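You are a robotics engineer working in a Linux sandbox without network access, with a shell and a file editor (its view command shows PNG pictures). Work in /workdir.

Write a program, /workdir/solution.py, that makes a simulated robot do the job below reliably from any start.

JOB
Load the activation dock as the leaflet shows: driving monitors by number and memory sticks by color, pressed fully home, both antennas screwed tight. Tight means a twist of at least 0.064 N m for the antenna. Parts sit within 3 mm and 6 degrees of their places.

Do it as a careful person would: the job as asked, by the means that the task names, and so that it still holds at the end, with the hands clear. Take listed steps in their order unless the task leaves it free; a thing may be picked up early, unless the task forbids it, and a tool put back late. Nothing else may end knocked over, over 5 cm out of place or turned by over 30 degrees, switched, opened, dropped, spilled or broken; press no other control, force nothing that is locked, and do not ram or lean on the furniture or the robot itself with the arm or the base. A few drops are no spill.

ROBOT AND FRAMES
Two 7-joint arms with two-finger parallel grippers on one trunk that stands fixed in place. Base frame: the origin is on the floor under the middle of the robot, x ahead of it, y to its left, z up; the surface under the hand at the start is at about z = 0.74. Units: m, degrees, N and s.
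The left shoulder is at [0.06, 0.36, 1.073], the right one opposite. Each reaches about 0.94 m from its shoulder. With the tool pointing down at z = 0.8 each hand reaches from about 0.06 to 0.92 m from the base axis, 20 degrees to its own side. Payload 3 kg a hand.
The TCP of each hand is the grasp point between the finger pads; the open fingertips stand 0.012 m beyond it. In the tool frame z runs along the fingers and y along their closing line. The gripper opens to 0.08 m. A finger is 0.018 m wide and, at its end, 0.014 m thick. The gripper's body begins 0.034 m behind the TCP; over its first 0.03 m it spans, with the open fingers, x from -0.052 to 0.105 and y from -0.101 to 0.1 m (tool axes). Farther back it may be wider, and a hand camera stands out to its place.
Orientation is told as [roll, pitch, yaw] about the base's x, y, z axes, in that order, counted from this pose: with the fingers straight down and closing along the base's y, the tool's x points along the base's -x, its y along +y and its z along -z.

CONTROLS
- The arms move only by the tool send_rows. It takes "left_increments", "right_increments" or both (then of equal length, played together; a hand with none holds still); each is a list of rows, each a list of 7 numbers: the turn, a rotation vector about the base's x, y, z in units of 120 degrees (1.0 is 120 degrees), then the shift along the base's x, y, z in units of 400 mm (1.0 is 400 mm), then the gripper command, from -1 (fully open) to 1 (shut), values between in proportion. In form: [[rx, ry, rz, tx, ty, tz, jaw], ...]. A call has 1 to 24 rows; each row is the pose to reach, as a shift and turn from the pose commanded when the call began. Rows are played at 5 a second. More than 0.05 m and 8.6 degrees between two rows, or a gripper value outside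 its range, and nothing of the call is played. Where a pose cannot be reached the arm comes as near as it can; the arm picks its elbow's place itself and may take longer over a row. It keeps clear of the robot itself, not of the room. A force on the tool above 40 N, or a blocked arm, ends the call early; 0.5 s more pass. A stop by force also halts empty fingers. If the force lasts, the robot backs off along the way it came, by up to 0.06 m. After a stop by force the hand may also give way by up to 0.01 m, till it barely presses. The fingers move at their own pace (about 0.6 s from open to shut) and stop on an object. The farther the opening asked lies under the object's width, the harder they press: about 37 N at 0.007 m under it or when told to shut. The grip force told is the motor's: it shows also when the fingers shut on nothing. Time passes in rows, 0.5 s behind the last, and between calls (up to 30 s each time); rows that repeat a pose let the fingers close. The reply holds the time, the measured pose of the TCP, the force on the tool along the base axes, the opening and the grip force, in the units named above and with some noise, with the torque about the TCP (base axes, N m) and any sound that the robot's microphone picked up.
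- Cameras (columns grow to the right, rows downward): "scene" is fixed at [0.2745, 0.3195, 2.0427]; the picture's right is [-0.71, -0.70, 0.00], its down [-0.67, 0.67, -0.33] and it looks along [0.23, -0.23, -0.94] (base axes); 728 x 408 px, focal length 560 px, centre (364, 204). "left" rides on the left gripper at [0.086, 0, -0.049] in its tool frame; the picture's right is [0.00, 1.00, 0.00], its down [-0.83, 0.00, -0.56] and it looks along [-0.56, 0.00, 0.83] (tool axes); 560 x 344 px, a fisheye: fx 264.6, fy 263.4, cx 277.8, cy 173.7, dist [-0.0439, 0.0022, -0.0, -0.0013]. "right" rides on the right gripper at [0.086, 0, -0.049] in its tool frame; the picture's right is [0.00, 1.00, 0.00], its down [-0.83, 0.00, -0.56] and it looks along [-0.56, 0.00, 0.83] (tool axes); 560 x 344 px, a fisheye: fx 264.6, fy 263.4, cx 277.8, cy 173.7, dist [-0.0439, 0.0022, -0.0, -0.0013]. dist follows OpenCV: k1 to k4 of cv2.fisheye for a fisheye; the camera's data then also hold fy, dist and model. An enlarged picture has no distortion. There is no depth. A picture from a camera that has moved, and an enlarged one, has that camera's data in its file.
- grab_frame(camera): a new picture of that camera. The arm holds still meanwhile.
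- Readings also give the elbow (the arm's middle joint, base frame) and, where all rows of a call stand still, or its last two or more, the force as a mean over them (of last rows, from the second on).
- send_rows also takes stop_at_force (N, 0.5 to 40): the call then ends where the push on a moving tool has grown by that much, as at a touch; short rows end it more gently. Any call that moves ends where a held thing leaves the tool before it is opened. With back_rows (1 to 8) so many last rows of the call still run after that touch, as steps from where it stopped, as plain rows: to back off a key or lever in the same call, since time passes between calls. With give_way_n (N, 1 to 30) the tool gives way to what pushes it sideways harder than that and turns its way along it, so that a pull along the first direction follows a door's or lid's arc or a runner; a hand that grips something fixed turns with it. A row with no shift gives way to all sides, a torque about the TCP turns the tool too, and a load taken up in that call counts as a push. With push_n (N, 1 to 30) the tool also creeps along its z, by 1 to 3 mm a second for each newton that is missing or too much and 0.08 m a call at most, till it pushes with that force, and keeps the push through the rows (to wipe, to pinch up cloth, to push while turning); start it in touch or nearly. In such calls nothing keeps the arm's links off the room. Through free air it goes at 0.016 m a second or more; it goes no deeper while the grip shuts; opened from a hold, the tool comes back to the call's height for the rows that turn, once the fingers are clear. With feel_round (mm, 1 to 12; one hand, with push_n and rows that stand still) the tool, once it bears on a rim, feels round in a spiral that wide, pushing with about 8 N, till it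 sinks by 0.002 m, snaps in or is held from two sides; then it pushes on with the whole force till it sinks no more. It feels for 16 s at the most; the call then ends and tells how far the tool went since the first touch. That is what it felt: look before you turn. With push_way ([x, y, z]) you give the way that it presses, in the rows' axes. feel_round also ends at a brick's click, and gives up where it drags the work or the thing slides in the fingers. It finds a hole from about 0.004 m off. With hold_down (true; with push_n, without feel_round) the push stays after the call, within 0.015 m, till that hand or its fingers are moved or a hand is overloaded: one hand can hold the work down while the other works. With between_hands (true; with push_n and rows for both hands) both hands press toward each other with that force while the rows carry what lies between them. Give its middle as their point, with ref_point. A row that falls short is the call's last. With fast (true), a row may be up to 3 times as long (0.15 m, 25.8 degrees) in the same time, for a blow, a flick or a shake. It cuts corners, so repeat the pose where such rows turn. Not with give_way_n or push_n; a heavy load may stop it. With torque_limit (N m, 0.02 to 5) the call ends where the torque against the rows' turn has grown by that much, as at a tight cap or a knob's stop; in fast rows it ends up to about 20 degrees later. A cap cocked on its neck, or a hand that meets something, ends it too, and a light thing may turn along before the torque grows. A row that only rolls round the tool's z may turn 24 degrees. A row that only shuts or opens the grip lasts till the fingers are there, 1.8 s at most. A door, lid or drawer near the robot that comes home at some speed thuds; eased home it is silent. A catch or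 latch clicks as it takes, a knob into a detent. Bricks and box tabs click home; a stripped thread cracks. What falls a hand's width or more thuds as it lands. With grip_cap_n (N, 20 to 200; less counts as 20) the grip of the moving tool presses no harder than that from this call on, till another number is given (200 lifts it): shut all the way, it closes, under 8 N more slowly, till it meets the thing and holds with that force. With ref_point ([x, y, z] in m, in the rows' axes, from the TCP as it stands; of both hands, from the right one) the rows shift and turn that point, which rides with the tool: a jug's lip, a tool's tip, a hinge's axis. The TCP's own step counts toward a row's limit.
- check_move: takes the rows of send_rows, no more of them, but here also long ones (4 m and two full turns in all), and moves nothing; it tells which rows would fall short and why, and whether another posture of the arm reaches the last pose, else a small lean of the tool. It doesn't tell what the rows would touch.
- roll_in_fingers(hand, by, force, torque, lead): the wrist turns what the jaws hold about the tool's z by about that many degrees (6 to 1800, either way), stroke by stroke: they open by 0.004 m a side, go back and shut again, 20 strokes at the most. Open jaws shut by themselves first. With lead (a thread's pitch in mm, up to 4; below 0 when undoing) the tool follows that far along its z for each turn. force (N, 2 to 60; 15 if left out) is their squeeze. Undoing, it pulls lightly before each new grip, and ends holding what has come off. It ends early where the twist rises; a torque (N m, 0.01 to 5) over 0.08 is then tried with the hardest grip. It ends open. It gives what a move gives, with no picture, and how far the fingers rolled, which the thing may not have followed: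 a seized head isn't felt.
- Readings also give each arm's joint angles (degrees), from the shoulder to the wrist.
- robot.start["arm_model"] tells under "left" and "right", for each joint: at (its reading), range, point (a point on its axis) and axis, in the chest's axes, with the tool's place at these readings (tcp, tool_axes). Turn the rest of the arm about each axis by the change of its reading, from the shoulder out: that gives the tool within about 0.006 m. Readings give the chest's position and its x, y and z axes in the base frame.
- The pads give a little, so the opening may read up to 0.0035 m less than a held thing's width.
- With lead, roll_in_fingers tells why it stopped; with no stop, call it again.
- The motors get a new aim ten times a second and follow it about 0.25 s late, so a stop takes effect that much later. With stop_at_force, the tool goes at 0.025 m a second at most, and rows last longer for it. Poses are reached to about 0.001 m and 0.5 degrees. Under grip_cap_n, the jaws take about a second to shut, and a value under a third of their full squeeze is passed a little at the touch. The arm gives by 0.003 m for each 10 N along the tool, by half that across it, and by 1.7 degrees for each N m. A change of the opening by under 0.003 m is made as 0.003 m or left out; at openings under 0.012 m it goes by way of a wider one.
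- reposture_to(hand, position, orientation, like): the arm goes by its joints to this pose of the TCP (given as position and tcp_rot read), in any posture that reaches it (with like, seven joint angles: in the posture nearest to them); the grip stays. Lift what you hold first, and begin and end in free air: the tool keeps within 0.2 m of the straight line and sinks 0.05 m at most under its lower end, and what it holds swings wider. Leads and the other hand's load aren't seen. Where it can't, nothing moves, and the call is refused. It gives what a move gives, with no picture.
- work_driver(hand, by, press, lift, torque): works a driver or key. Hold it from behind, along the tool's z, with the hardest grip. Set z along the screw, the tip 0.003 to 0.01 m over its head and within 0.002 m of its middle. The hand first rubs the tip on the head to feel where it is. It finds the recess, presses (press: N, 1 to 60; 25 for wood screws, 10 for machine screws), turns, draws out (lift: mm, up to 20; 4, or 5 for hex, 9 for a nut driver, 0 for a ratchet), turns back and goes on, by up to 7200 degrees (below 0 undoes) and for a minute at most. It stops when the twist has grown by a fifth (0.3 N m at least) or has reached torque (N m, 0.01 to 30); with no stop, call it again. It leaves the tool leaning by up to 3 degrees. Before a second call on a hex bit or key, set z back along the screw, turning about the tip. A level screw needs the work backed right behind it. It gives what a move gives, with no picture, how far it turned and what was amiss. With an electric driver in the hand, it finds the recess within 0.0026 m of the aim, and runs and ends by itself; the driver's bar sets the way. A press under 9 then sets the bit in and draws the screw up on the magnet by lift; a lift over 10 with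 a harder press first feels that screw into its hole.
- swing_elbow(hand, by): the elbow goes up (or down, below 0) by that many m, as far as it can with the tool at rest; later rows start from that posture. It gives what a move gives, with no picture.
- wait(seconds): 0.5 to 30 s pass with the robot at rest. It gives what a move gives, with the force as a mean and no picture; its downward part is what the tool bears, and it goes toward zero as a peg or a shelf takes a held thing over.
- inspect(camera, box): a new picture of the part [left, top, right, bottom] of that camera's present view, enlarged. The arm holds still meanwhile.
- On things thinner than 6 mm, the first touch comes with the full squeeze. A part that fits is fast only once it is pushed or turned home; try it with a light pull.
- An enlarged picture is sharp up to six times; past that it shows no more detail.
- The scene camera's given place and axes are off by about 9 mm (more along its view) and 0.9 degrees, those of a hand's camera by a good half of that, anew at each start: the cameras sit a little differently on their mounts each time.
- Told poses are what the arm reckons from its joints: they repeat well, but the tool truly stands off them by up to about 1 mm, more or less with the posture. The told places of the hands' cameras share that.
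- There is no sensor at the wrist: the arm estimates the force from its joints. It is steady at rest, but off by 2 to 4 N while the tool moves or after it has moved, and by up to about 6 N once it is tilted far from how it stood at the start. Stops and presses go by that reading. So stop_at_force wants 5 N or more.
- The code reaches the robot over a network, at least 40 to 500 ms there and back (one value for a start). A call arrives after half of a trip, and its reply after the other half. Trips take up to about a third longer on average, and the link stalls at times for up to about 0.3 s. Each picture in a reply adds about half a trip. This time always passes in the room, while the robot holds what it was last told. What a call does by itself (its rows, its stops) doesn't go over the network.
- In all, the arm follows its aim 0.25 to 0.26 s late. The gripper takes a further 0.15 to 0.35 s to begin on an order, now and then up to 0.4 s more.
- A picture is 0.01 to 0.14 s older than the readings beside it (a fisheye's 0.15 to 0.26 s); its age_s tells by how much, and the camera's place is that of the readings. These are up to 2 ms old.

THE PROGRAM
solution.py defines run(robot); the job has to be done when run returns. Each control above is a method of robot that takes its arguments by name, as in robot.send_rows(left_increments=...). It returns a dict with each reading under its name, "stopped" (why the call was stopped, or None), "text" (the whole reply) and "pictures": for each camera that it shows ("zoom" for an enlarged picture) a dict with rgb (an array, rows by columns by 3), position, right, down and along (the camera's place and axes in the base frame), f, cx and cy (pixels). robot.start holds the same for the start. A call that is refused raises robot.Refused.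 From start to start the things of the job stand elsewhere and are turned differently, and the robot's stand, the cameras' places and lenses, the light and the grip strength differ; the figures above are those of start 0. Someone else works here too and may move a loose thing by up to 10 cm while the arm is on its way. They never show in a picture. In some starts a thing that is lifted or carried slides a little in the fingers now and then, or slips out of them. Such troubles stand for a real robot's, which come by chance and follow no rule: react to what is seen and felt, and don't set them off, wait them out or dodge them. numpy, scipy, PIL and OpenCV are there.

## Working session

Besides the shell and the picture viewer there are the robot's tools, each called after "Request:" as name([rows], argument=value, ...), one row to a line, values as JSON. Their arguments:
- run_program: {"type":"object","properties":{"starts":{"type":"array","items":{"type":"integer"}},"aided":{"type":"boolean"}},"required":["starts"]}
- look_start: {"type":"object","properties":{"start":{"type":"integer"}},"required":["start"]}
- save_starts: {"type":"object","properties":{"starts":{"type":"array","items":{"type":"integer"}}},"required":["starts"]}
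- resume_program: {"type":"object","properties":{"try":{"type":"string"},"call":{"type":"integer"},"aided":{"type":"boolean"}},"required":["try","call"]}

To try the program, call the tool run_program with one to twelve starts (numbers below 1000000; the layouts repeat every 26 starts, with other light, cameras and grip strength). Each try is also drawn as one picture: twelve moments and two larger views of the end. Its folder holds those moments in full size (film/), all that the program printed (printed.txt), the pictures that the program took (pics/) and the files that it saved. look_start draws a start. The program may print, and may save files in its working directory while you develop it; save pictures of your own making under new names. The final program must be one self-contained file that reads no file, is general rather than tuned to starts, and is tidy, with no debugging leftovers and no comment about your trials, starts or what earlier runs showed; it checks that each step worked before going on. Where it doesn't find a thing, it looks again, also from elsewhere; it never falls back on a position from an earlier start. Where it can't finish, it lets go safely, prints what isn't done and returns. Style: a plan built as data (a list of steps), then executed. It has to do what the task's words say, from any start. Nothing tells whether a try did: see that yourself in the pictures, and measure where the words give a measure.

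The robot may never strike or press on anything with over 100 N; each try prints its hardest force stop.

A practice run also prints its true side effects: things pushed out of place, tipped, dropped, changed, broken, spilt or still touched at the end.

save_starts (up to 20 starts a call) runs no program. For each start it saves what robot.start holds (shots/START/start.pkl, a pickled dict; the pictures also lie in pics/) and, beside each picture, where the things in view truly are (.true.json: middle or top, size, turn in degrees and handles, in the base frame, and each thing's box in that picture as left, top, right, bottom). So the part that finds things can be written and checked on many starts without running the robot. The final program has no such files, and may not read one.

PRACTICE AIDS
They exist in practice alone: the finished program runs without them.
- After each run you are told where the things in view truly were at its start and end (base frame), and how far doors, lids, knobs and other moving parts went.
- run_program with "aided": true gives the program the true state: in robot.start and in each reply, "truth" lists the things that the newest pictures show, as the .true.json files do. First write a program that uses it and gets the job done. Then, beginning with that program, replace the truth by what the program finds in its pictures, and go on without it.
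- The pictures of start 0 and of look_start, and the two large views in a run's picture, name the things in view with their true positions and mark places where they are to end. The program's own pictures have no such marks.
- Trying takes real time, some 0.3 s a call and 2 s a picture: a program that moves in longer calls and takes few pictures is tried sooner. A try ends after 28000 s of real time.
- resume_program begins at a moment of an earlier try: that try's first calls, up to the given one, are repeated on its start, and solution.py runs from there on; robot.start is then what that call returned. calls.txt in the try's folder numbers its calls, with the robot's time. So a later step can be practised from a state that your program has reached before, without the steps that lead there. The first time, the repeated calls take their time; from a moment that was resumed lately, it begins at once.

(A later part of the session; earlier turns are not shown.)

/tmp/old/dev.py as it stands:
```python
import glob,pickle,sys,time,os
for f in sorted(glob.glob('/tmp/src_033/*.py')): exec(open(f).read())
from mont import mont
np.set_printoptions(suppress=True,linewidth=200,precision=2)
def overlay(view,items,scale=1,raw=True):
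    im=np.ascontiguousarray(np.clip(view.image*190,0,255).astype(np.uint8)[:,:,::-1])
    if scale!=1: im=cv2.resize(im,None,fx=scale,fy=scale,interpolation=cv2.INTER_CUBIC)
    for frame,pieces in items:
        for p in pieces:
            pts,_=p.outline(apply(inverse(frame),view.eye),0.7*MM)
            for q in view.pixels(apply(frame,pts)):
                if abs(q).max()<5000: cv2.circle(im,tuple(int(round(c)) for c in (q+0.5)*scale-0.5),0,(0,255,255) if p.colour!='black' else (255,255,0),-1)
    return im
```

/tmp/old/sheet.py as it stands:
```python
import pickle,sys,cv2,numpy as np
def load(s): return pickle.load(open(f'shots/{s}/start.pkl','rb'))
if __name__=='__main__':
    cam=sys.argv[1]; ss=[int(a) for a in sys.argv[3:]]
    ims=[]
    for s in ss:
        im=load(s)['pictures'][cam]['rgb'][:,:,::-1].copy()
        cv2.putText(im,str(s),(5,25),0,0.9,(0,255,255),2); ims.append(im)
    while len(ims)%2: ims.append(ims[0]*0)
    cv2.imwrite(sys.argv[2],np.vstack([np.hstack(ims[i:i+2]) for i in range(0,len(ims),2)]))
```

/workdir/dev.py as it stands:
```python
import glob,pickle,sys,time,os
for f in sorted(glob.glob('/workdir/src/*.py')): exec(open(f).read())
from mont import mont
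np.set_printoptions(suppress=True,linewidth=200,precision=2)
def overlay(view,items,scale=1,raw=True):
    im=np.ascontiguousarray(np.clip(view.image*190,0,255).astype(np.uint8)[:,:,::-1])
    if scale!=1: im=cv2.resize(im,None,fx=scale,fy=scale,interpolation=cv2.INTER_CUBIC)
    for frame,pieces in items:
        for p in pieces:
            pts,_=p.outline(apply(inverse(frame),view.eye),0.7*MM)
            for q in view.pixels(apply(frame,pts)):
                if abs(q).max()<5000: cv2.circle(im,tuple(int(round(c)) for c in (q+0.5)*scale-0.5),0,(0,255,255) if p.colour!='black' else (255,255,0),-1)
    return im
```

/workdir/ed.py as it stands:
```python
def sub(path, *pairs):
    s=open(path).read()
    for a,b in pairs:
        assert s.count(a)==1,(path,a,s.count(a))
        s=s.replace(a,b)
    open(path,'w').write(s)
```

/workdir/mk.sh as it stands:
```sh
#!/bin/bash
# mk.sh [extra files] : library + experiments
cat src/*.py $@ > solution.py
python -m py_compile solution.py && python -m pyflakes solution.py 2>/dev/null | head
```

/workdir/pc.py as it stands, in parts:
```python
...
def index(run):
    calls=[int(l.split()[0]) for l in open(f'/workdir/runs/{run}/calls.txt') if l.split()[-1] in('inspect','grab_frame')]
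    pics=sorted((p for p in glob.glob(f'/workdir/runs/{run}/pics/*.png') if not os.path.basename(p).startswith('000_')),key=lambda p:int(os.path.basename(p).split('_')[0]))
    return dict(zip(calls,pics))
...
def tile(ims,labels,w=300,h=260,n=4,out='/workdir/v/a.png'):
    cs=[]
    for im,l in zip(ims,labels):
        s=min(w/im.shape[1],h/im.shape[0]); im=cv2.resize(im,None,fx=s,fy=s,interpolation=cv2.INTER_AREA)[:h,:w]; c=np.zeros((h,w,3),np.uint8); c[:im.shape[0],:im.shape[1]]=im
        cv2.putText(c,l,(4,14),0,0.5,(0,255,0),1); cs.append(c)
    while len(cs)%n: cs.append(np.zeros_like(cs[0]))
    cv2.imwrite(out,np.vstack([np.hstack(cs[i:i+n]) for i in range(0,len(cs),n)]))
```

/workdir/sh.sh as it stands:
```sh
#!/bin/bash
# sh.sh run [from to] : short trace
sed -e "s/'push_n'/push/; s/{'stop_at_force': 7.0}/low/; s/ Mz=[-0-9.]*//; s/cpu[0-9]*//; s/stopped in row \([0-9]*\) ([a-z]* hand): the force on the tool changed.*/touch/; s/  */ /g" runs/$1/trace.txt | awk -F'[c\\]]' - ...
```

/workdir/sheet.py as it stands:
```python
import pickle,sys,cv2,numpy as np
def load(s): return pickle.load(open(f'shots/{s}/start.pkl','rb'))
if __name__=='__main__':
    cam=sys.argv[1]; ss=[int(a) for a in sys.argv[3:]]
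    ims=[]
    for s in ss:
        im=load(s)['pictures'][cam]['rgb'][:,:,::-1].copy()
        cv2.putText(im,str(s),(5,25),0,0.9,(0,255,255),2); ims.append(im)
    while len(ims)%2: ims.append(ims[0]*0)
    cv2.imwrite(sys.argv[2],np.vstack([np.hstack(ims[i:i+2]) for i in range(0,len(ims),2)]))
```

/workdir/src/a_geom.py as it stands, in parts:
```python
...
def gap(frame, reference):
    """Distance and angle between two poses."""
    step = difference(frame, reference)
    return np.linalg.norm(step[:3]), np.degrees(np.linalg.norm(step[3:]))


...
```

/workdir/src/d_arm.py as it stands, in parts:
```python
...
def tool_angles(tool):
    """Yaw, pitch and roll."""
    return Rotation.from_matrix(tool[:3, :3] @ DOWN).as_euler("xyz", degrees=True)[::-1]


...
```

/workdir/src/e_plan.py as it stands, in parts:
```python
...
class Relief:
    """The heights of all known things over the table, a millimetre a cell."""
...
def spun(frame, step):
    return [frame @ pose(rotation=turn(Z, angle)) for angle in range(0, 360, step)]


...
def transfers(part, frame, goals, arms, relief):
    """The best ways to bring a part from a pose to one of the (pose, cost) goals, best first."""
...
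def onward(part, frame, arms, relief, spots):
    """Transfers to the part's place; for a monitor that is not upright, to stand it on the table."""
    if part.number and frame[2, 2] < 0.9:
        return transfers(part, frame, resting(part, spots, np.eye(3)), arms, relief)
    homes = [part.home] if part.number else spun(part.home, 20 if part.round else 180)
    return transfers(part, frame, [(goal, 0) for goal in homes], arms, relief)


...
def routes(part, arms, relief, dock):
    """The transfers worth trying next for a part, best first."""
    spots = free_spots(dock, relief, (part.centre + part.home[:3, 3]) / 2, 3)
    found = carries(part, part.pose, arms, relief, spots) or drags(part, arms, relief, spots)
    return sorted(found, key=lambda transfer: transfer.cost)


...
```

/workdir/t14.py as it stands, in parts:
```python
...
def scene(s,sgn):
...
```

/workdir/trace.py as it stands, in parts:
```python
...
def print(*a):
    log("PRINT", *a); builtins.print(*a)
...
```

```bash
cd /workdir && grep -E "PRINT|choose|examine|survey|stroke_poses" runs/035_start168/trace.txt | cut -c1-210
```

```text
[59 c37] survey fix4 monitor 1:[607, 46, 751]l89 monitor 2:[897, 367, 752]l87 monitor 3:[823, -56, 767]l4 monitor 4:[614, 250, 752]l88 monitor 5:[698, 372, 767]l0 monitor 6:[758, -46, 768]l0 ple stick:[715, -96
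[99 c41] examine monitor 1 r a=0.93 [606.4  46.1 752. ] err=[0.4 0.1 0. ] tilt=90.0/90 misfit=[269.2 -30.  108.5] cpu1
[99 c41] choose r c=4.6 w=46/60 pick=[ 68.6 -28. ] place=[150.  62.] goal=[613.4 124.4 760. ] at=[ 0.   5.7 14.5] cpu1
[142 c61] examine monitor 1 r a=0.86 [614.1 123.8 760.2] err=[ 0.1 -0.2  0.2] tilt=0.0/0 misfit=[221.6 -21.8 150.4] cpu1
[142 c61] choose l c=1.1 w=46/60 pick=[-29.6   8. ] place=[-180.    8.] goal=[816.3 214.5 782. ] at=[-0.   0.   8.5] cpu1
[202 c93] examine monitor 1 l a=1.00 [816.2 214.3 782.5] err=[ 0.2 -0.7  0.5] tilt=0.0/0 misfit=[0.2 0.5 0. ] cpu1
[216 c99] examine monitor 2 l a=0.90 [896.7 367.3 753. ] err=[-0.3  0.3  1. ] tilt=90.0/90 misfit=[236.8 -29.  135.8] cpu1
[216 c99] choose l c=11.0 w=40/54 pick=[-25.7 -20. ] place=[-30. -20.] goal=[593.4  64.4 752. ] at=[3. 6. 0.] cpu21
[249 c105] PRINT a part slipped out of the left hand
[312 c135] survey fix4 monitor 2:[896, 362, 751]l88 monitor 3:[823, -56, 767]l4 monitor 4:[614, 250, 752]l88 monitor 5:[698, 372, 767]l0 monitor 6:[758, -46, 768]l0 ple stick:[715, -96, 772]l0 ink stick:[656, 4
[338 c141] examine monitor 2 l a=0.92 [895.6 362.1 752.6] err=[0.6 0.1 0.6] tilt=90.0/90 misfit=[231.5 -29.4 134.3] cpu1
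[338 c141] choose l c=11.6 w=40/54 pick=[-23.4 -20. ] place=[-30. -20.] goal=[593.4  64.4 752. ] at=[ 9. 12. -0.] cpu16
[375 c151] PRINT a part slipped out of the left hand
[439 c183] survey fix4 monitor 2:[862, 442, 751]l89 monitor 3:[823, -56, 767]l4 monitor 4:[614, 250, 752]l88 monitor 5:[698, 372, 767]l0 monitor 6:[758, -46, 768]l0 ple stick:[715, -96, 772]l0 ink stick:[656, 4
[466 c188] examine monitor 2 l a=0.82 [861.4 441.2 752.4] err=[0.4 0.2 0.4] tilt=90.0/90 misfit=[300.2 -29.6 135.8] cpu1
[466 c188] choose l c=8.3 w=40/54 pick=[-154.2   24. ] place=[ 0. 24.] goal=[593.4  64.4 752. ] at=[-3.  6. -0.] cpu20
[526 c208] examine monitor 2 l a=0.90 [593.3  63.6 752.4] err=[ 0.3 -0.4  0.4] tilt=90.0/90 misfit=[237.2 -29.6 119.9] cpu1
[526 c208] choose l c=4.0 w=46/60 pick=[-89.8 -32. ] place=[-120.   58.] goal=[613.4 104.4 760. ] at=[-0.   5.4 14.5] cpu1
[563 c226] examine monitor 2 l a=0.93 [613.6 104.5 760.7] err=[ 0.6 -0.5  0.7] tilt=0.0/0 misfit=[206.7 -21.3  59.6] cpu1
[563 c226] choose l c=2.2 w=24/38 pick=[-30.4   0. ] place=[-90.  -0.] goal=[816.4 144.5 782. ] at=[ 0.  -0.   8.5] cpu0
[624 c260] examine monitor 2 l a=1.00 [815.9 144.3 782.8] err=[-0.1 -0.7  0.8] tilt=0.0/1 misfit=[0.5 0.8 0. ] cpu1
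[636 c265] examine monitor 3 l a=0.94 [821.9 -55.9 768.5] err=[ 0.9 -0.9  0.5] tilt=1.6/0 misfit=[130.5 -13.5   8.7] cpu1
[636 c265] choose r c=8.0 w=24/39 pick=[ 81.5 -24. ] place=[120.  -24.9] goal=[613.4 104.4 760. ] at=[ 3.  -0.  11.5] cpu4
[682 c286] examine monitor 3 r a=0.96 [613.4 105.6 760.1] err=[ 0.4 -0.4  0.1] tilt=0.0/0 misfit=[205.3 -21.9  30.6] cpu1
[682 c286] choose l c=3.1 w=46/60 pick=[-149.3   24. ] place=[-180.   24.] goal=[816.4  74.5 782. ] at=[-0.  -6.  17.5] cpu0
[748 c319] examine monitor 3 l a=0.76 [816.1  74.3 782.6] err=[ 0.1 -0.7  0.6] tilt=0.0/0 misfit=[0.3 0.6 0.1] cpu1
[760 c325] PRINT the monitor 4 is not where it was
[825 c355] survey fix4 monitor 4:[568, 190, 752]l88 monitor 5:[698, 372, 767]l0 monitor 6:[758, -46, 768]l0 ple stick:[715, -96, 772]l0 ink stick:[656, 423, 771]l0 t antenna:[726, 432, 775]l2 t antenna:[784, -1
[846 c359] examine monitor 4 r a=0.85 [567.4 190.2 752.2] err=[ 0.4 -0.8  0.2] tilt=90.0/90 misfit=[184.5 -29.8 150.1] cpu1
[846 c359] choose l c=4.4 w=46/60 pick=[-42.8  52. ] place=[-60. -38.] goal=[613.3 184.4 760. ] at=[ 0.   9.  14.5] cpu2
[895 c380] examine monitor 4 l a=0.92 [613.8 184.5 760.5] err=[-0.2 -0.5  0.5] tilt=0.0/0 misfit=[139.8 -21.5 119.8] cpu1
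[895 c380] choose l c=0.3 w=24/38 pick=[29.8  0. ] place=[-90.   0.] goal=[750.3 214.5 782. ] at=[-0.  -0.   8.5] cpu0
[916 c392] PRINT a part slipped out of the left hand
[979 c423] survey fix4 monitor 4:[559, 210, 752]l88 monitor 5:[698, 372, 767]l0 monitor 6:[758, -46, 768]l0 ple stick:[715, -96, 772]l0 ink stick:[656, 423, 771]l0 t antenna:[726, 432, 775]l2 t antenna:[784, -1
[996 c428] examine monitor 4 r a=0.95 [559.5 210.1 752.1] err=[ 0.5 -0.9  0.1] tilt=90.0/90 misfit=[190.9 -29.9 128. ] cpu1
[996 c428] choose l c=4.5 w=46/60 pick=[76.7 52. ] place=[-60. -38.] goal=[613.3 184.4 760. ] at=[-0.   9.  14.5] cpu2
[1048 c447] examine monitor 4 l a=0.95 [613.7 184.2 760.5] err=[0.7 0.2 0.5] tilt=0.0/0 misfit=[140.  -21.5 119.5] cpu1
[1048 c447] choose l c=0.6 w=46/60 pick=[-60.5   0. ] place=[-180.    0.] goal=[750.3 214.5 782. ] at=[-0.   0.   8.5] cpu0
[1100 c476] examine monitor 4 l a=0.89 [750.5 214.6 782.5] err=[ 0.5 -0.4  0.5] tilt=0.0/0 misfit=[0.2 0.5 0.1] cpu1
[1111 c482] examine monitor 5 l a=0.95 [697.5 372.  768.3] err=[0.5 0.  0.3] tilt=0.0/0 misfit=[233.6 -13.7   7.1] cpu1
[1111 c482] choose l c=0.0 w=24/38 pick=[-82.9   0. ] place=[-90.  -0.] goal=[750.4 144.5 782. ] at=[ 0.  -0.   8.5] cpu1
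[1165 c510] examine monitor 5 l a=0.94 [750.  144.3 782.6] err=[ 0.  -0.7  0.6] tilt=0.0/0 misfit=[0.4 0.6 0.1] cpu1
[1176 c514] examine monitor 6 l a=0.83 [757.1 -45.8 768.6] err=[0.1 0.2 0.6] tilt=0.0/0 misfit=[120.4 -13.4   8.3] cpu1
[1176 c514] choose r c=3.5 w=24/38 pick=[ 81.7 -16. ] place=[ 90. -16.] goal=[750.4  74.5 782. ] at=[-0.  -0.  14.5] cpu1
[1238 c546] examine monitor 6 r a=1.00 [750.3  74.7 782.4] err=[ 0.3 -0.3  0.4] tilt=0.0/0 misfit=[0.3 0.4 0.1] cpu1
[1247 c550] examine purple stick r a=1.00 [714.7 -95.4 773. ] err=[ 0.7 -0.4  0. ] tilt=0.0/0 misfit=[369.5 -14.    8.7] cpu1
[1247 c550] choose l c=2.2 w=19/33 pick=[171.4  16. ] place=[-180.   16.] goal=[750.3 272.5 787. ] at=[-0.  3.  9.] cpu1
[1305 c580] examine purple stick l a=1.00 [750.4 272.4 787.2] err=[ 0.4 -0.6  0.2] tilt=0.0/0 misfit=[0.1 0.2 0.1] cpu1
[1313 c584] examine pink stick l a=1.00 [656.2 422.5 773.6] err=[0.2 0.5 0.6] tilt=0.0/0 misfit=[416.8 -13.4   7.1] cpu1
[1313 c584] choose l c=1.3 w=19/33 pick=[7.1 8. ] place=[-180.    8.] goal=[750.4  16.5 787. ] at=[ 0. -3.  9.] cpu1
[1365 c611] examine pink stick l a=0.93 [750.1  16.5 787.9] err=[ 0.1 -0.5  0.9] tilt=0.0/0 misfit=[0.3 0.9 0.3] cpu1
[1375 c615] examine left antenna l a=0.90 [725.6 430.7 778.1] err=[ 0.6 -0.3  0.1] tilt=0.0/0 misfit=[187.5 -28.9   0. ] cpu1
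[1375 c615] choose l c=0.4 w=13/27 pick=[-159.8    8. ] place=[-170.    8.] goal=[826.3 272.5 807. ] at=[0. 0. 2.] cpu3
[1421 c641] examine left antenna l a=0.85 [826.4 272.9 811.6] err=[ 0.4 -0.1  0.6] tilt=0.0/0 misfit=[0.4 4.6 0. ] cpu1
[1421 c641] stroke_poses left 25 [48.  0.  0.] cpu0
[1573 c665] examine left antenna l a=0.83 [825.9 272.8 807.5] err=[-0.1 -0.2  0.5] tilt=0.0/0 misfit=[0.5 0.5 0. ] cpu1
[1589 c670] examine right antenna r a=0.89 [ 784.1 -105.4  778. ] err=[ 0.1 -0.4 -0. ] tilt=0.0/0 misfit=[129.1 -29.    0. ] cpu1
[1589 c670] choose r c=2.5 w=13/27 pick=[ 70.3 -32. ] place=[ 30. -32.] goal=[826.4  16.5 807. ] at=[6. 0. 2.] cpu2
[1641 c698] examine right antenna r a=0.73 [826.3  16.4 811.5] err=[ 0.3 -0.6  0.5] tilt=0.0/0 misfit=[0.1 4.5 0. ] cpu1
[1641 c698] stroke_poses left 9 [  8. -24.   0.] cpu0
[2238 c1047] examine right antenna l a=0.82 [826.   16.6 808. ] err=[ 0.  -0.4  1. ] tilt=0.0/0 misfit=[0.4 1.  0. ] cpu1
[2238 c1047] stroke_poses left 9 [  8. -24.   0.] cpu1
[2501 c1203] examine right antenna l a=0.84 [826.1  16.8 807.7] err=[ 0.1 -0.2  0.7] tilt=0.0/0 misfit=[0.4 0.7 0. ] cpu1
[2516 c1208] examine monitor 1 l a=0.88 [816.2 214.5 782.9] err=[ 0.2 -0.5  0.9] tilt=0.0/0 misfit=[0.1 0.9 0.1] cpu1
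[2530 c1214] examine monitor 2 l a=0.99 [815.8 144.3 782.7] err=[-0.2 -0.7  0.7] tilt=0.0/1 misfit=[0.6 0.7 0.1] cpu1
[2540 c1218] examine monitor 3 l a=1.00 [816.1  74.4 782.6] err=[ 0.1 -0.6  0.6] tilt=0.0/0 misfit=[0.2 0.6 0.2] cpu1
[2548 c1222] examine monitor 4 l a=0.93 [750.5 214.1 782.3] err=[ 0.5 -0.9  0.3] tilt=0.0/0 misfit=[0.4 0.3 0. ] cpu1
[2558 c1226] examine monitor 5 l a=0.96 [750.  144.4 782.5] err=[ 0.  -0.6  0.5] tilt=0.0/0 misfit=[0.3 0.5 0.3] cpu1
[2566 c1230] examine monitor 6 l a=1.00 [750.   74.6 782.4] err=[ 0.  -0.4  0.4] tilt=0.0/0 misfit=[0.4 0.4 0.1] cpu1
[2576 c1234] examine purple stick l a=1.00 [750.4 272.8 787.4] err=[ 0.4 -0.2  0.4] tilt=0.0/0 misfit=[0.3 0.4 0.1] cpu1
[2586 c1238] examine pink stick l a=1.00 [750.3  16.4 787.3] err=[ 0.3 -0.6  0.3] tilt=0.0/0 misfit=[0.1 0.3 0.5] cpu1
[2598 c1244] examine left antenna l a=0.89 [826.2 272.4 807.9] err=[ 0.2 -0.6  0.9] tilt=0.0/0 misfit=[0.2 0.9 0. ] cpu1
[2610 c1249] examine right antenna l a=0.82 [825.9  16.6 808. ] err=[-0.1 -0.4  1. ] tilt=0.0/0 misfit=[0.5 1.  0. ] cpu1
[2619 c1251] PRINT The dock is loaded.
```

View /workdir/runs/035_start168/film.png

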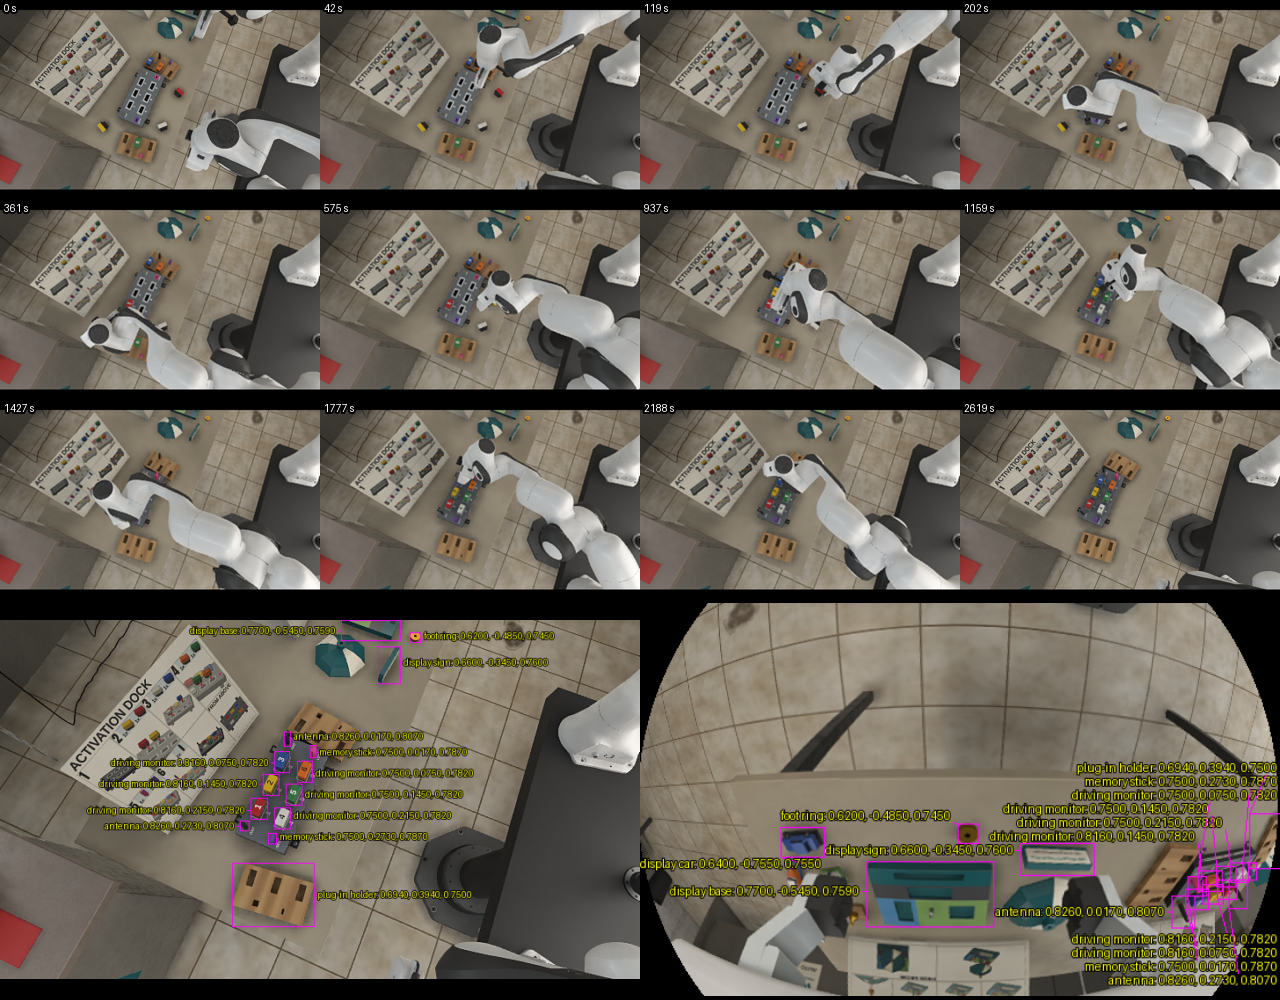

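```bash
cd /workdir && W=220 ./sh.sh 035_start168 584 612; ls runs/035_start168 | head -20; ls runs/035_start168/pics | wc -l; cat pc.py
```

```text
[1313 c584] examine pink stick l a=1.00 [656.2 422.5 773.6] err=[0.2 0.5 0.6] tilt=0.0/0 misfit=[416.8 -13.4 7.1] 
[1313 c584] choose l c=1.3 w=19/33 pick=[7.1 8. ] place=[-180. 8.] goal=[750.4 16.5 787. ] at=[ 0. -3. 9.] 
[1325 c588] l low p=[659.2 422.7 782.6] ang=[ 6.9 8. -0.1] F=[ 0.5 -0.1 0.2] w=32.5 
[1336 c593] grip a=1 d=[-0. 0. 0.3] [-0. -0. 0.] w=19.1 err=[ 0.1 -0.1 0.4] tilt=0.1/0 nominal err=[ 0.1 -0. 0.6] tilt=0.1/0
[1336 c594] look_at_dock [-0.6 0.1 -0.2] 
[1344 c599] l low p=[746.7 16.5 802.4] ang=[179.9 8. 0.1] F=[ 3. -2. -3.2] w=19.1 touch
[1346 c600] l {push: 15} p=[746.9 16.7 796.8] ang=[180. 8.2 0. ] F=[-4.4 2.5 11.5] w=19.1 ['heard: snap']
[1349 c601] l {push: 22} p=[747. 16.7 796.6] ang=[180. 8.4 0.1] F=[-7.3 2.8 21.1] w=19.1 
[1352 c604] ease rest=[ 0.7 -1. -1. ] p=[746.9 16.8 796.6] ang=[179.9 8.4 0.2] F=[ 2.8 -2.2 1.2] w=19.1 
[1365 c611] examine pink stick l a=0.93 [750.1 16.5 787.9] err=[ 0.1 -0.5 0.9] tilt=0.0/0 misfit=[0.3 0.9 0.3] 
calls.txt
film
film.png
grip_239.pkl
grip_299.pkl
grip_458.pkl
grip_493.pkl
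grip_527.pkl
grip_564.pkl
grip_593.pkl
grip_626.pkl
grip_682.pkl
grip_73.pkl
pics
printed.txt
solution.py
state_1047.pkl
state_1203.pkl
state_1208.pkl
state_1214.pkl
394
import glob,re,cv2,os,json,numpy as np
def index(run):
    calls=[int(l.split()[0]) for l in open(f'/workdir/runs/{run}/calls.txt') if l.split()[-1] in('inspect','grab_frame')]
    pics=sorted((p for p in glob.glob(f'/workdir/runs/{run}/pics/*.png') if not os.path.basename(p).startswith('000_')),key=lambda p:int(os.path.basename(p).split('_')[0]))
    return dict(zip(calls,pics))
def picture(p,start=None):
    d=json.load(open(p[:-3]+'json')); d['rgb']=cv2.imread(p)[:,:,::-1].copy(); return d
def tile(ims,labels,w=300,h=260,n=4,out='/workdir/v/a.png'):
    cs=[]
    for im,l in zip(ims,labels):
        s=min(w/im.shape[1],h/im.shape[0]); im=cv2.resize(im,None,fx=s,fy=s,interpolation=cv2.INTER_AREA)[:h,:w]; c=np.zeros((h,w,3),np.uint8); c[:im.shape[0],:im.shape[1]]=im
        cv2.putText(c,l,(4,14),0,0.5,(0,255,0),1); cs.append(c)
    while len(cs)%n: cs.append(np.zeros_like(cs[0]))
    cv2.imwrite(out,np.vstack([np.hstack(cs[i:i+n]) for i in range(0,len(cs),n)]))
```

```bash
cd /workdir && for d in runs/03[2-5]_start*; do grep -A1 -E "examine (purple|pink) stick" $d/trace.txt | grep choose | sed -E 's/.*pick=\[ *([-0-9.]+) .*place=\[ *([-0-9.]+) .*goal=\[ *([0-9.]+) +([-0-9.]+) +([0-9.]+).*/\1 \2 \5/' | awk -v d=$d '{x=$1-$2; while(x>180)x-=360; while(x<-180)x+=360; if (x>90||x<-90) print d, $0}'; done
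```

```text
runs/035_start168 7.1 -180. 787.
```

```bash
cd /workdir && python -c "
from pc import *
I=index('035_start168')
ks=[k for k in I if 546<k<=613 or 1232<k<1241]
print(ks)
tile([cv2.imread(I[k]) for k in ks],[str(k) for k in ks],w=320,h=280,n=5)
"
```

```text
[547, 549, 551, 556, 565, 566, 579, 581, 583, 585, 587, 594, 595, 610, 612, 1233, 1235, 1237, 1239]
```

View /workdir/v/a.png

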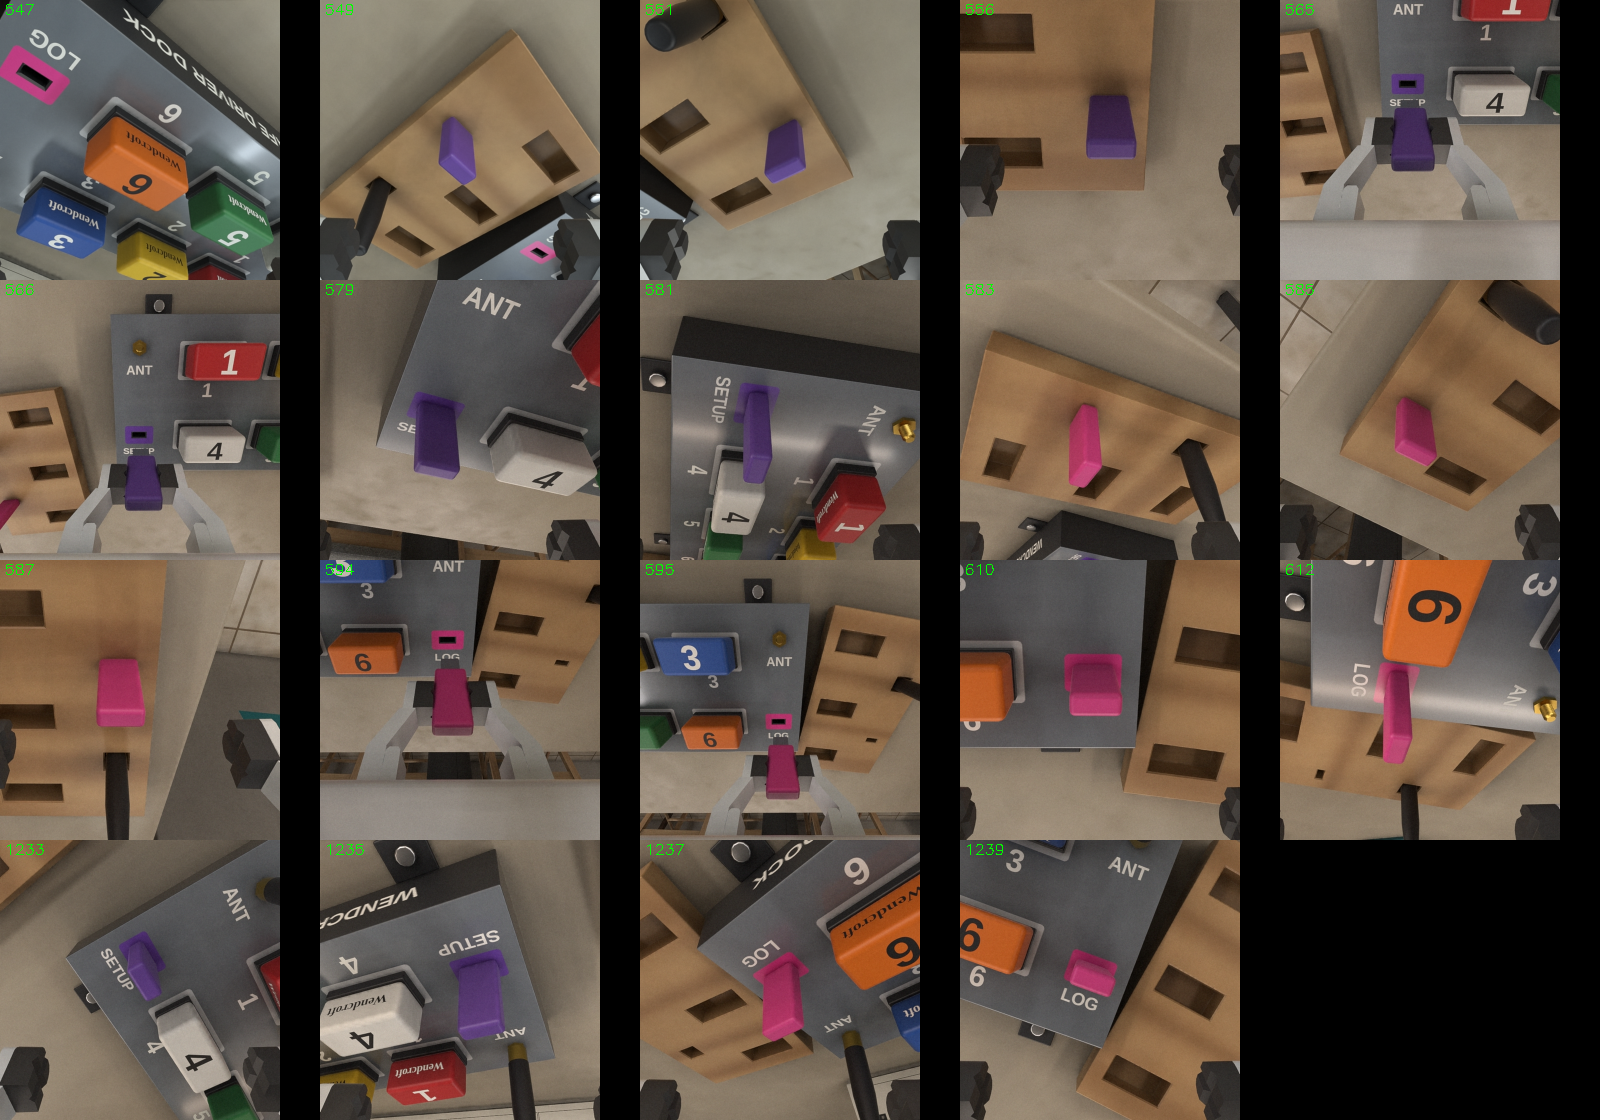

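```bash
cd /workdir && cp -r src /tmp/src_035 && grep -l -i "crack" runs/0[23]*/trace.txt | head; grep -h -o "heard: [a-z, ]*" runs/03[345]_*/trace.txt | sort | uniq -c; python - <<'E'
from ed import sub
sub('src/e_plan.py',('''    homes = [part.home] if part.number else spun(part.home, 20 if part.round else 180)
    return transfers(part, frame, [(goal, 0) for goal in homes], arms, relief)
''','''    if part.number or part.round:
        homes = [(goal, 0) for goal in spun(part.home, 20 if part.round else 360)]
    else:
        homes = [(goal, 2 * (gap(goal, frame)[1] > 135)) for goal in spun(part.home, 180)]
    return transfers(part, frame, homes, arms, relief)
'''),('''    """Transfers to the part's place; for a monitor that is not upright, to stand it on the table."""''',
'''    """Transfers to the part's place; for a monitor that is not upright, to stand it on the table.

    A stick fits both ways round, but is rather kept the way it faces.
    """'''))
E
./mk.sh; cat fake.py | head -90; cat t14.py
```

```text
    286 heard: snap
      2 heard: thud
import dev
from t14 import *
from collections import Counter
class Ref(Exception): pass
class Rob:
    Refused=Ref
    def __init__(s,layout,sgn,slip,seed):
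        s.start=load(layout); s.rd={k:v for k,v in s.start.items() if k!='pictures'}; s.t=0; s.C=Counter(); s.rng=np.random.default_rng(seed); s.slip=slip
        s.ch={a:Chain(s.start['arm_model'][a],s.start['chest position']) for a in('left','right')}
        s.q={a:np.radians(s.start[a+'_joint angles']) for a in s.ch}; s.cmd={a:s.ch[a].forward(s.q[a])[0] for a in s.ch}
        s.w={a:0.08 for a in s.ch}; s.held=None; s.dock,s.fixed,s.parts=scene(layout,sgn); s.true={p:p.pose for p in s.parts}; s.low=9; s.log=[]; s.countdown=None
    def out(s,text='',stopped=None,**k):
        for a in s.ch:
            T=s.ch[a].forward(s.q[a])[0]; h=bool(s.held and s.held[0]==a)
            s.rd.update({a+'_position':T[:3,3],a+'_tcp_rot':tool_angles(T)[::-1],a+'_joint angles':np.degrees(s.q[a]),a+'_width':s.w[a],a+'_grasp_force':20*h})
        s.t+=0.3; return {**s.rd,'time_s':s.t,'text':text,'stopped':stopped,**k}
    def links(s,a):
        c=s.ch[a]; q=s.q[a]; fr=np.eye(4); P=[]
        for p,ax,d in zip(c.points,c.axes,q-c.zero):
            P.append(apply(fr,p)); R=turn(ax,np.degrees(d)); fr=fr@pose(p-R@p,R)
        P=np.array(P); pts=np.array([P[3],P[4],(P[3]+P[4])/2]); 
        over=np.array([s.rel.under(p+np.array([[0,0,0],[.04,0,0],[-.04,0,0],[0,.04,0],[0,-.04,0]]),11).max() if p[0]>s.dock[0,3]-0.31 else 0.3 for p in pts])
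        return (pts[:,2]-0.07-over).min()
    def drop(s,p,near):
        rel=Relief(s.fixed+[(f,q.shape) for q,f in s.true.items() if q is not p])
        for k in range(2000):
            att=[turn(X,90),turn(X,-90),turn(X,90),turn(Y,90),np.eye(3)][s.rng.integers(5 if p.number else 4 if not p.round else 2)]
            f=pose(near+s.rng.normal(0,0.02+k*1e-4,3),turn(Z,s.rng.uniform(0,360))@att); pts=apply(f,surface_of(p.shape,3*MM))
            base=rel.under(f[:3,3],0); f[2,3]+=base-pts[:,2].min(); pts=apply(f,surface_of(p.shape,3*MM))
            if base<0.7745 and rel.headroom(pts,1)>-0.2*MM and f[0,3]>s.dock[0,3]-0.25 and f[1,3]<s.dock[1,3]+0.33: s.true[p]=f; return
    def send_rows(s,**k):
        a='left' if 'left_increments' in k else 'right'; rows=np.array(k[a+'_increments']); c=s.ch[a]; base=s.cmd[a]; text=''; s.C['rows']+=1
        d=np.diff(np.vstack([np.zeros(7),rows]),axis=0)
        if (np.linalg.norm(d[:,3:6],axis=1)*0.4>0.05).any() or (np.degrees(((RR:=Rotation.from_rotvec(np.radians(120*np.vstack([np.zeros(3),rows[:,:3]]))))[1:]*RR[:-1].inv()).magnitude())>8.6).any(): s.C['REFUSED']+=1; raise Ref('row steps')
        for r in rows:
            G=nudged(base,np.r_[r[3:6]*0.4,np.radians(r[:3]*120)]); s.cmd[a]=G; s.t+=0.2
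            for _ in range(2): s.q[a]=np.clip(s.q[a]+c.step(s.q[a],G),*c.ranges.T)
            T=c.forward(s.q[a])[0]
            if gap(T,G)[0]>0.005 or gap(T,G)[1]>2: text='out of reach'
            if s.held and s.countdown is not None and len(rows)>8:
                s.countdown-=1
                if s.countdown<0:
                    p=s.held[1]; s.held=None; s.countdown=None; s.drop(p,T[:3,3]); s.cmd[a]=T; s.C['slip']+=1; return s.out(stopped='the held thing left the tool')
        s.low=min(s.low,s.links(a)); o=(1-rows[-1,6])/2*0.08; s.t+=0.5; s.C['short']+=bool(text)
        if s.held and s.held[0]==a:
            if o>s.w[a]+0.002:
                p=s.held[1]; f=T@s.held[2]; s.held=None; s.w[a]=o
                if gap(f,p.home)[0]<0.02: s.true[p]=f if not p.round else shifted(p.home,0.004*Z*(not s.screwing)); s.true[p]=p.home if not p.round else s.true[p]
                elif np.abs(f[2,:3]).max()>0.98 and (p.number or abs(f[2,2])<0.5): s.true[p]=f
                else: s.drop(p,f[:3,3])
        else:
            if o<s.w[a]-0.003 and s.want and np.linalg.norm(s.true[s.want[0]][:3,3]-T[:3,3])<0.03 and o<s.want[1]:
                p=s.want[0]; s.held=(a,p,inverse(T)@s.true[p]); s.w[a]=s.want[1]; s.countdown=s.rng.integers(2,10) if s.rng.random()<s.slip and not s.screwing else None
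            else: s.w[a]=o
        if 'push_n' in k: text+=' snap'
        return s.out(text)
    def reposture_to(s,hand,position,orientation,like):
        G=tool_pose(position,*orientation[::-1]); q=np.radians(like); c=s.ch[hand]
        for _ in range(4): q=q+c.step(q,G)
        P=np.array([c.forward(x)[0][:3,3] for x in np.linspace(s.q[hand],q,30)]); u=P[-1]-P[0]; t=np.clip((P-P[0])@u/(u@u+1e-9),0,1)
        if np.linalg.norm(P-P[0]-t[:,None]*u,axis=1).max()>0.2 or P[:,2].min()<min(P[0,2],P[-1,2])-0.05: s.C['hopref']+=1; raise Ref('swing')
        s.q[hand]=q; s.cmd[hand]=G; s.t+=3; s.C['hop'+'L'*bool(s.held)]+=1; return s.out()
    def roll_in_fingers(s,**k): s.t+=5; return s.out(stopped='twist',**{'fingers rolled':10})
def simulate(layout,sgn,slip,seed):
    r=Rob(layout,sgn,slip,seed); r.want=None; r.screwing=False; msgs=[]
    dev.print=lambda *a:msgs.append(str(a[0]))
    b=Bench(r,r.parts); f=Fitter(b); b.dock=r.dock; r.rel=Relief(r.fixed)
    for a in b.arms: a.offsets=[np.zeros(3)]; b.park(a)
    b.readings.update(r.out())
    class V: pass
    def zoom(s,*a): v=V(); v.tool=s.tool; v.eye=(s.tool@CAMERA)[:3,3]; return v
    Arm.zoom=Arm.snap=zoom
    def survey(views=None):
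        for a in sorted(b.arms,key=lambda a:a is not b.active): b.tour(a)
        b.surveys+=1; r.t+=15
        for p in r.parts: p.pose=r.true[p]
    b.survey=survey
    dev.fit=lambda views,m,start,*a:(start,1.0)
    dev.refine=lambda views,st,p,bodies:(r.true[p],1.0 if gap(st,r.true[p])[0]<0.035 else 0)
    dev.search=lambda views,c,p,bodies:(p.pose,0)
    dev.slid_pose=lambda v,p,e,*a:e; dev.read_number=lambda views,fr:(cur[0].number,fr); dev.plug_end=lambda v,fr,*a:fr
    survey(); b.fixtures={i:x for i,x in enumerate(r.fixed)}
    take=f.take; so=f.screw_on
    def tk(p,t): r.want=(p,t.width); r.screwing=False; r.C['pick']+=1; take(p,t)
    def sc(p): r.want=(p,0.013); r.screwing=True; so(p); r.true[p]=p.home; p.tight=True
    f.take=tk; f.screw_on=sc; cur=[None]
    for rnd in range(2):
        for p in r.parts: cur[0]=p; f.install(p)
    miss=[p for p in r.parts if p not in b.done]
    return r,b,miss,msgs
from dev import *
from tr import truth
from sheet import load
import json
DK=json.load(open('docks.json'))
class Fake: pass
r=Fake(); r.start=load(0); arms=[Arm(r,s,dict(r.start)) for s in('left','right')]
def scene(s,sgn):
    T=truth(s); dock=flat_pose(*DK[str(s)][:2],0.774,-90)
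    fixed=[(dock,DOCK_SHAPE+SURROUNDINGS)]; parts=[]
    for t in T:
        f=flat_pose(*t['centre'],t['yaw']) if 'centre' in t else None
        if t['name']=='plug-in holder': fixed.append((f,HOLDER_SHAPE))
        if t['name']=='leaflet': fixed.append((f@pose((0,-0.0925,-0.133)),LEAFLET_SHAPE))
    M=sorted([t for t in T if t['name']=='driving monitor'],key=lambda t:-t['tilt']+sgn*t['centre'][0])
    for i,t in enumerate(M):
        p=monitor(i+1,'red'); p.pose=flat_pose(*t['centre'],t['yaw'])@pose(rotation=turn(X,sgn*t['tilt'])); k=(i*sgn+(sgn<0)*5)%6+1
        p.home=dock@pose((*np.array(SOCKETS[k])*MM,p.slot[2]*MM)); parts.append(p)
    for t in T:
        left=t.get('centre',[0,0])[1]>dock[1,3]
        if t['name']=='memory stick':
            p=stick('pink' if left else 'purple'); p.home=dock@pose((*np.array(PORTS['pink' if left else 'purple'])*MM,p.slot[2]*MM)); p.pose=flat_pose(*t['centre'],t['yaw']); parts.append(p)
    for t in T:
        left=t.get('centre',[0,0])[1]>dock[1,3]
        if t['name']=='antenna':
            p=antenna('left' if left else 'right'); p.home=dock@pose((*np.array(STUDS['left' if left else 'right'])*MM,p.slot[2]*MM)); p.pose=flat_pose(*t['centre'],t['yaw']); parts.append(p)
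    return dock,fixed,parts
if __name__=='__main__':
  sgn=int(sys.argv[1])
  for s in (map(int,sys.argv[2:]) if len(sys.argv)>2 else range(26)):
    dock,fixed,parts=scene(s,sgn); out=[]; t0=time.time()
    for p in parts:
        o=[]
        for k in range(4):
            rel=Relief(fixed+[(q.pose,q.shape) for q in parts if q is not p])
            R=routes(p,arms,rel,dock)
            if not R: o.append('NONE'); break
            t=R[0]; place=t.goal@inverse(t.grip); a,b=tool_angles(t.pick)[1],tool_angles(place)[1]
            o.append(f"{t.arm.side[0]}{t.cost:.1f}"+(f"({a:.0f},{b:.0f})" if abs(a)+abs(b)>1 else '')); p.pose=t.goal
            if np.linalg.norm(t.goal[:3,3]-p.home[:3,3])<1e-4: break
        p.pose=p.home; out.append(p.name[0]+':'+'>'.join(o))
    print(s,*out,'%.0fs'%(time.time()-t0),flush=True)
```

```bash
cd /workdir && cat > t64.py <<'E'
from t14 import *
for s in map(int,sys.argv[1:]):
    dock,fixed,parts=scene(s,1); out=[]
    for p in parts:
        if p.number: p.pose=p.home
    for p in sorted([p for p in parts if not p.number and not p.round],key=lambda p:p.name!='purple stick'):
        rel=Relief(fixed+[(q.pose,q.shape) for q in parts if q is not p])
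        R=routes(p,arms,rel,dock); t=R[0]
        out.append(f"{p.name[:4]} {t.arm.side[0]} c={t.cost:.1f} w={t.width*1000:.0f} pitch={tool_angles(t.pick)[1]:.0f} turn={gap(t.goal,p.pose)[1]:.0f} home={gap(t.goal,p.home)[0]<1e-3}")
        p.pose=p.home
    print(s,*out,sep=' | ',flush=True)
E
(python t64.py $(seq 0 12) > /tmp/p1.txt 2>&1 &) ; python t64.py $(seq 13 25) > /tmp/p2.txt 2>&1; sleep 8; cat /tmp/p1.txt /tmp/p2.txt; grep -B3 -A3 thud runs/03[345]_*/trace.txt | cut -c1-230
```

```text
0 | purp l c=0.7 w=9 pitch=-8 turn=26 home=True | pink l c=0.6 w=9 pitch=8 turn=6 home=True
1 | purp r c=1.0 w=9 pitch=-8 turn=8 home=True | pink l c=3.6 w=19 pitch=-24 turn=2 home=True
2 | purp r c=2.3 w=9 pitch=-8 turn=3 home=True | pink l c=0.6 w=9 pitch=-8 turn=2 home=True
3 | purp l c=3.0 w=19 pitch=-32 turn=29 home=True | pink l c=2.7 w=9 pitch=-16 turn=4 home=True
4 | purp l c=0.9 w=9 pitch=-8 turn=8 home=True | pink l c=0.6 w=9 pitch=8 turn=4 home=True
5 | purp l c=0.7 w=9 pitch=-8 turn=4 home=True | pink l c=0.7 w=9 pitch=-8 turn=26 home=True
6 | purp r c=0.9 w=9 pitch=-8 turn=5 home=True | pink l c=0.7 w=9 pitch=-8 turn=6 home=True
7 | purp r c=2.5 w=9 pitch=-16 turn=16 home=True | pink l c=1.2 w=9 pitch=-16 turn=4 home=True
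8 | purp l c=1.7 w=9 pitch=-24 turn=2 home=True | pink l c=0.6 w=9 pitch=8 turn=5 home=True
9 | purp l c=1.4 w=9 pitch=-24 turn=1 home=True | pink l c=0.6 w=9 pitch=-8 turn=8 home=True
10 | purp r c=2.5 w=9 pitch=-16 turn=5 home=True | pink l c=2.9 w=9 pitch=-16 turn=0 home=True
11 | purp l c=2.0 w=9 pitch=-24 turn=15 home=True | pink l c=0.7 w=9 pitch=-8 turn=1 home=True
12 | purp l c=2.1 w=19 pitch=16 turn=8 home=True | pink l c=1.8 w=9 pitch=-16 turn=7 home=True
13 | purp r c=0.6 w=19 pitch=0 turn=19 home=True | pink l c=0.8 w=9 pitch=-8 turn=3 home=True
14 | purp r c=0.6 w=9 pitch=-8 turn=0 home=True | pink l c=1.3 w=9 pitch=-16 turn=0 home=True
15 | purp r c=0.7 w=9 pitch=-8 turn=6 home=True | pink l c=0.6 w=9 pitch=8 turn=0 home=True
16 | purp r c=2.8 w=9 pitch=-8 turn=1 home=True | pink l c=2.3 w=9 pitch=-16 turn=4 home=True
17 | purp l c=1.0 w=9 pitch=-8 turn=4 home=True | pink l c=0.6 w=9 pitch=-8 turn=5 home=True
18 | purp r c=0.7 w=9 pitch=-8 turn=20 home=True | pink l c=0.6 w=9 pitch=8 turn=3 home=True
19 | purp r c=1.2 w=19 pitch=-8 turn=12 home=True | pink r c=2.8 w=9 pitch=-24 turn=1 home=True
20 | purp r c=2.1 w=9 pitch=-16 turn=16 home=True | pink l c=2.4 w=9 pitch=-16 turn=2 home=True
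21 | purp r c=1.1 w=9 pitch=-16 turn=5 home=True | pink l c=0.8 w=9 pitch=-8 turn=3 home=True
22 | purp r c=0.8 w=9 pitch=-8 turn=34 home=True | pink l c=3.8 w=9 pitch=32 turn=1 home=True
23 | purp r c=5.1 w=19 pitch=32 turn=5 home=True | pink l c=3.1 w=9 pitch=-16 turn=0 home=True
24 | purp l c=2.6 w=9 pitch=-24 turn=22 home=True | pink l c=0.6 w=9 pitch=-8 turn=5 home=True
25 | purp l c=0.6 w=9 pitch=-8 turn=2 home=True | pink l c=0.7 w=9 pitch=-8 turn=3 home=True
runs/033_start145/trace.txt-[87 c41] examine monitor 1 r a=0.75 [436.7 -78.1 751.5] err=[-0.3 -0.1 -0.5] tilt=90.0/90 misfit=[299.4 -30.5 112.7] cpu1
runs/033_start145/trace.txt-[87 c41] choose l c=4.8 w=46/60 pick=[-76.8 -28. ] place=[-120.   62.] goal=[462.9  24.6 760. ] at=[ 0.   6.2 17.5] cpu1
runs/033_start145/trace.txt-[103 c49]       l {'stop_at_force': 7.0} p=[433.  -62.1 757.3] ang=[-77.1 -27.9   0.3] F=[-1.  -2.1 -3.3] Mz=0.320 w=60.0  
runs/033_start145/trace.txt:[108 c52]       l {} p=[433.  -61.7 886.8] ang=[-77.  -27.8   0.3] F=[ 1.9 -0.7 -2.8] Mz=-0.080 w=0.0 stopped in row 4 (left hand): the held thing left the tool; the comman ['heard: thud']
runs/033_start145/trace.txt-[108 c52] PRINT a part slipped out of the left hand
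runs/033_start145/trace.txt-[162 c81] survey fix4 monitor 1:[583, -170, 742]l180 monitor 2:[796, 239, 752]l88 monitor 3:[716, -185, 767]l9 monitor 4:[438, 150, 752]l87 monitor 5:[611, 260, 767]l0 monitor 6:[649, -177, 767]l0 ple s
runs/033_start145/trace.txt-[200 c85] examine monitor 1 r a=0.77 [ 584.1 -169.1  741.6] err=[-64.9   7.9 -26.4] tilt=180.0/0 misfit=[295.2 -40.4 180. ] cpu0
--
runs/034_start145/trace.txt-[188 c100] examine monitor 2 l a=0.96 [795.5 238.7 751.7] err=[-0.5 -0.3 -0.3] tilt=90.0/90 misfit=[233.3 -30.3 124.9] cpu1
runs/034_start145/trace.txt-[188 c100] choose l c=6.7 w=46/60 pick=[-81.8   0. ] place=[-90.   0.] goal=[442.8 -95.2 752. ] at=[-0.   2.6  5.5] cpu7
runs/034_start145/trace.txt-[204 c107]       l {'stop_at_force': 7.0} p=[795.8 233.2 754.4] ang=[-81.5   0.2  -0.1] F=[ 1.1 -1.2 -2.7] Mz=0.060 w=60.0  
runs/034_start145/trace.txt:[211 c110]       l {} p=[ 442.7 -100.5  827.3] ang=[-89.9  -0.5   0. ] F=[ 0.1 -0.2 -0.4] Mz=-0.060 w=0.0 stopped in row 16 (left hand): the held thing left the tool; the comma ['heard: thud']
runs/034_start145/trace.txt-[211 c110] PRINT a part slipped out of the left hand
runs/034_start145/trace.txt-[253 c132]       hop r  p=[543.1 -15.5 983.9] ang=[75.2  5.   0. ] F=[ 1.4  0.2 -1.4] Mz=0.110 w=80.0 dq [-1. -0.  1.  0. -0. -0. -0.]
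runs/034_start145/trace.txt-[266 c140] survey fix4 monitor 2:[454, -221, 751]l90 monitor 3:[716, -185, 767]l11 monitor 4:[439, 150, 752]l88 monitor 5:[610, 260, 767]l2 monitor 6:[649, -177, 767]l2 ple stick:[608, -228, 772]l0 ink 
```

```bash
cd /workdir && ./mk.sh && awk 'length>110' solution.py; grep -n -i -E "truth|open\(|pickle|trace|debug|start [0-9]" solution.py; wc -l solution.py; md5sum solution.py; cp solution.py /workdir/final_candidate_1.txt
```

```text
2253 solution.py
896e4cc8b4612d8985a7203233b4ee04  solution.py
```

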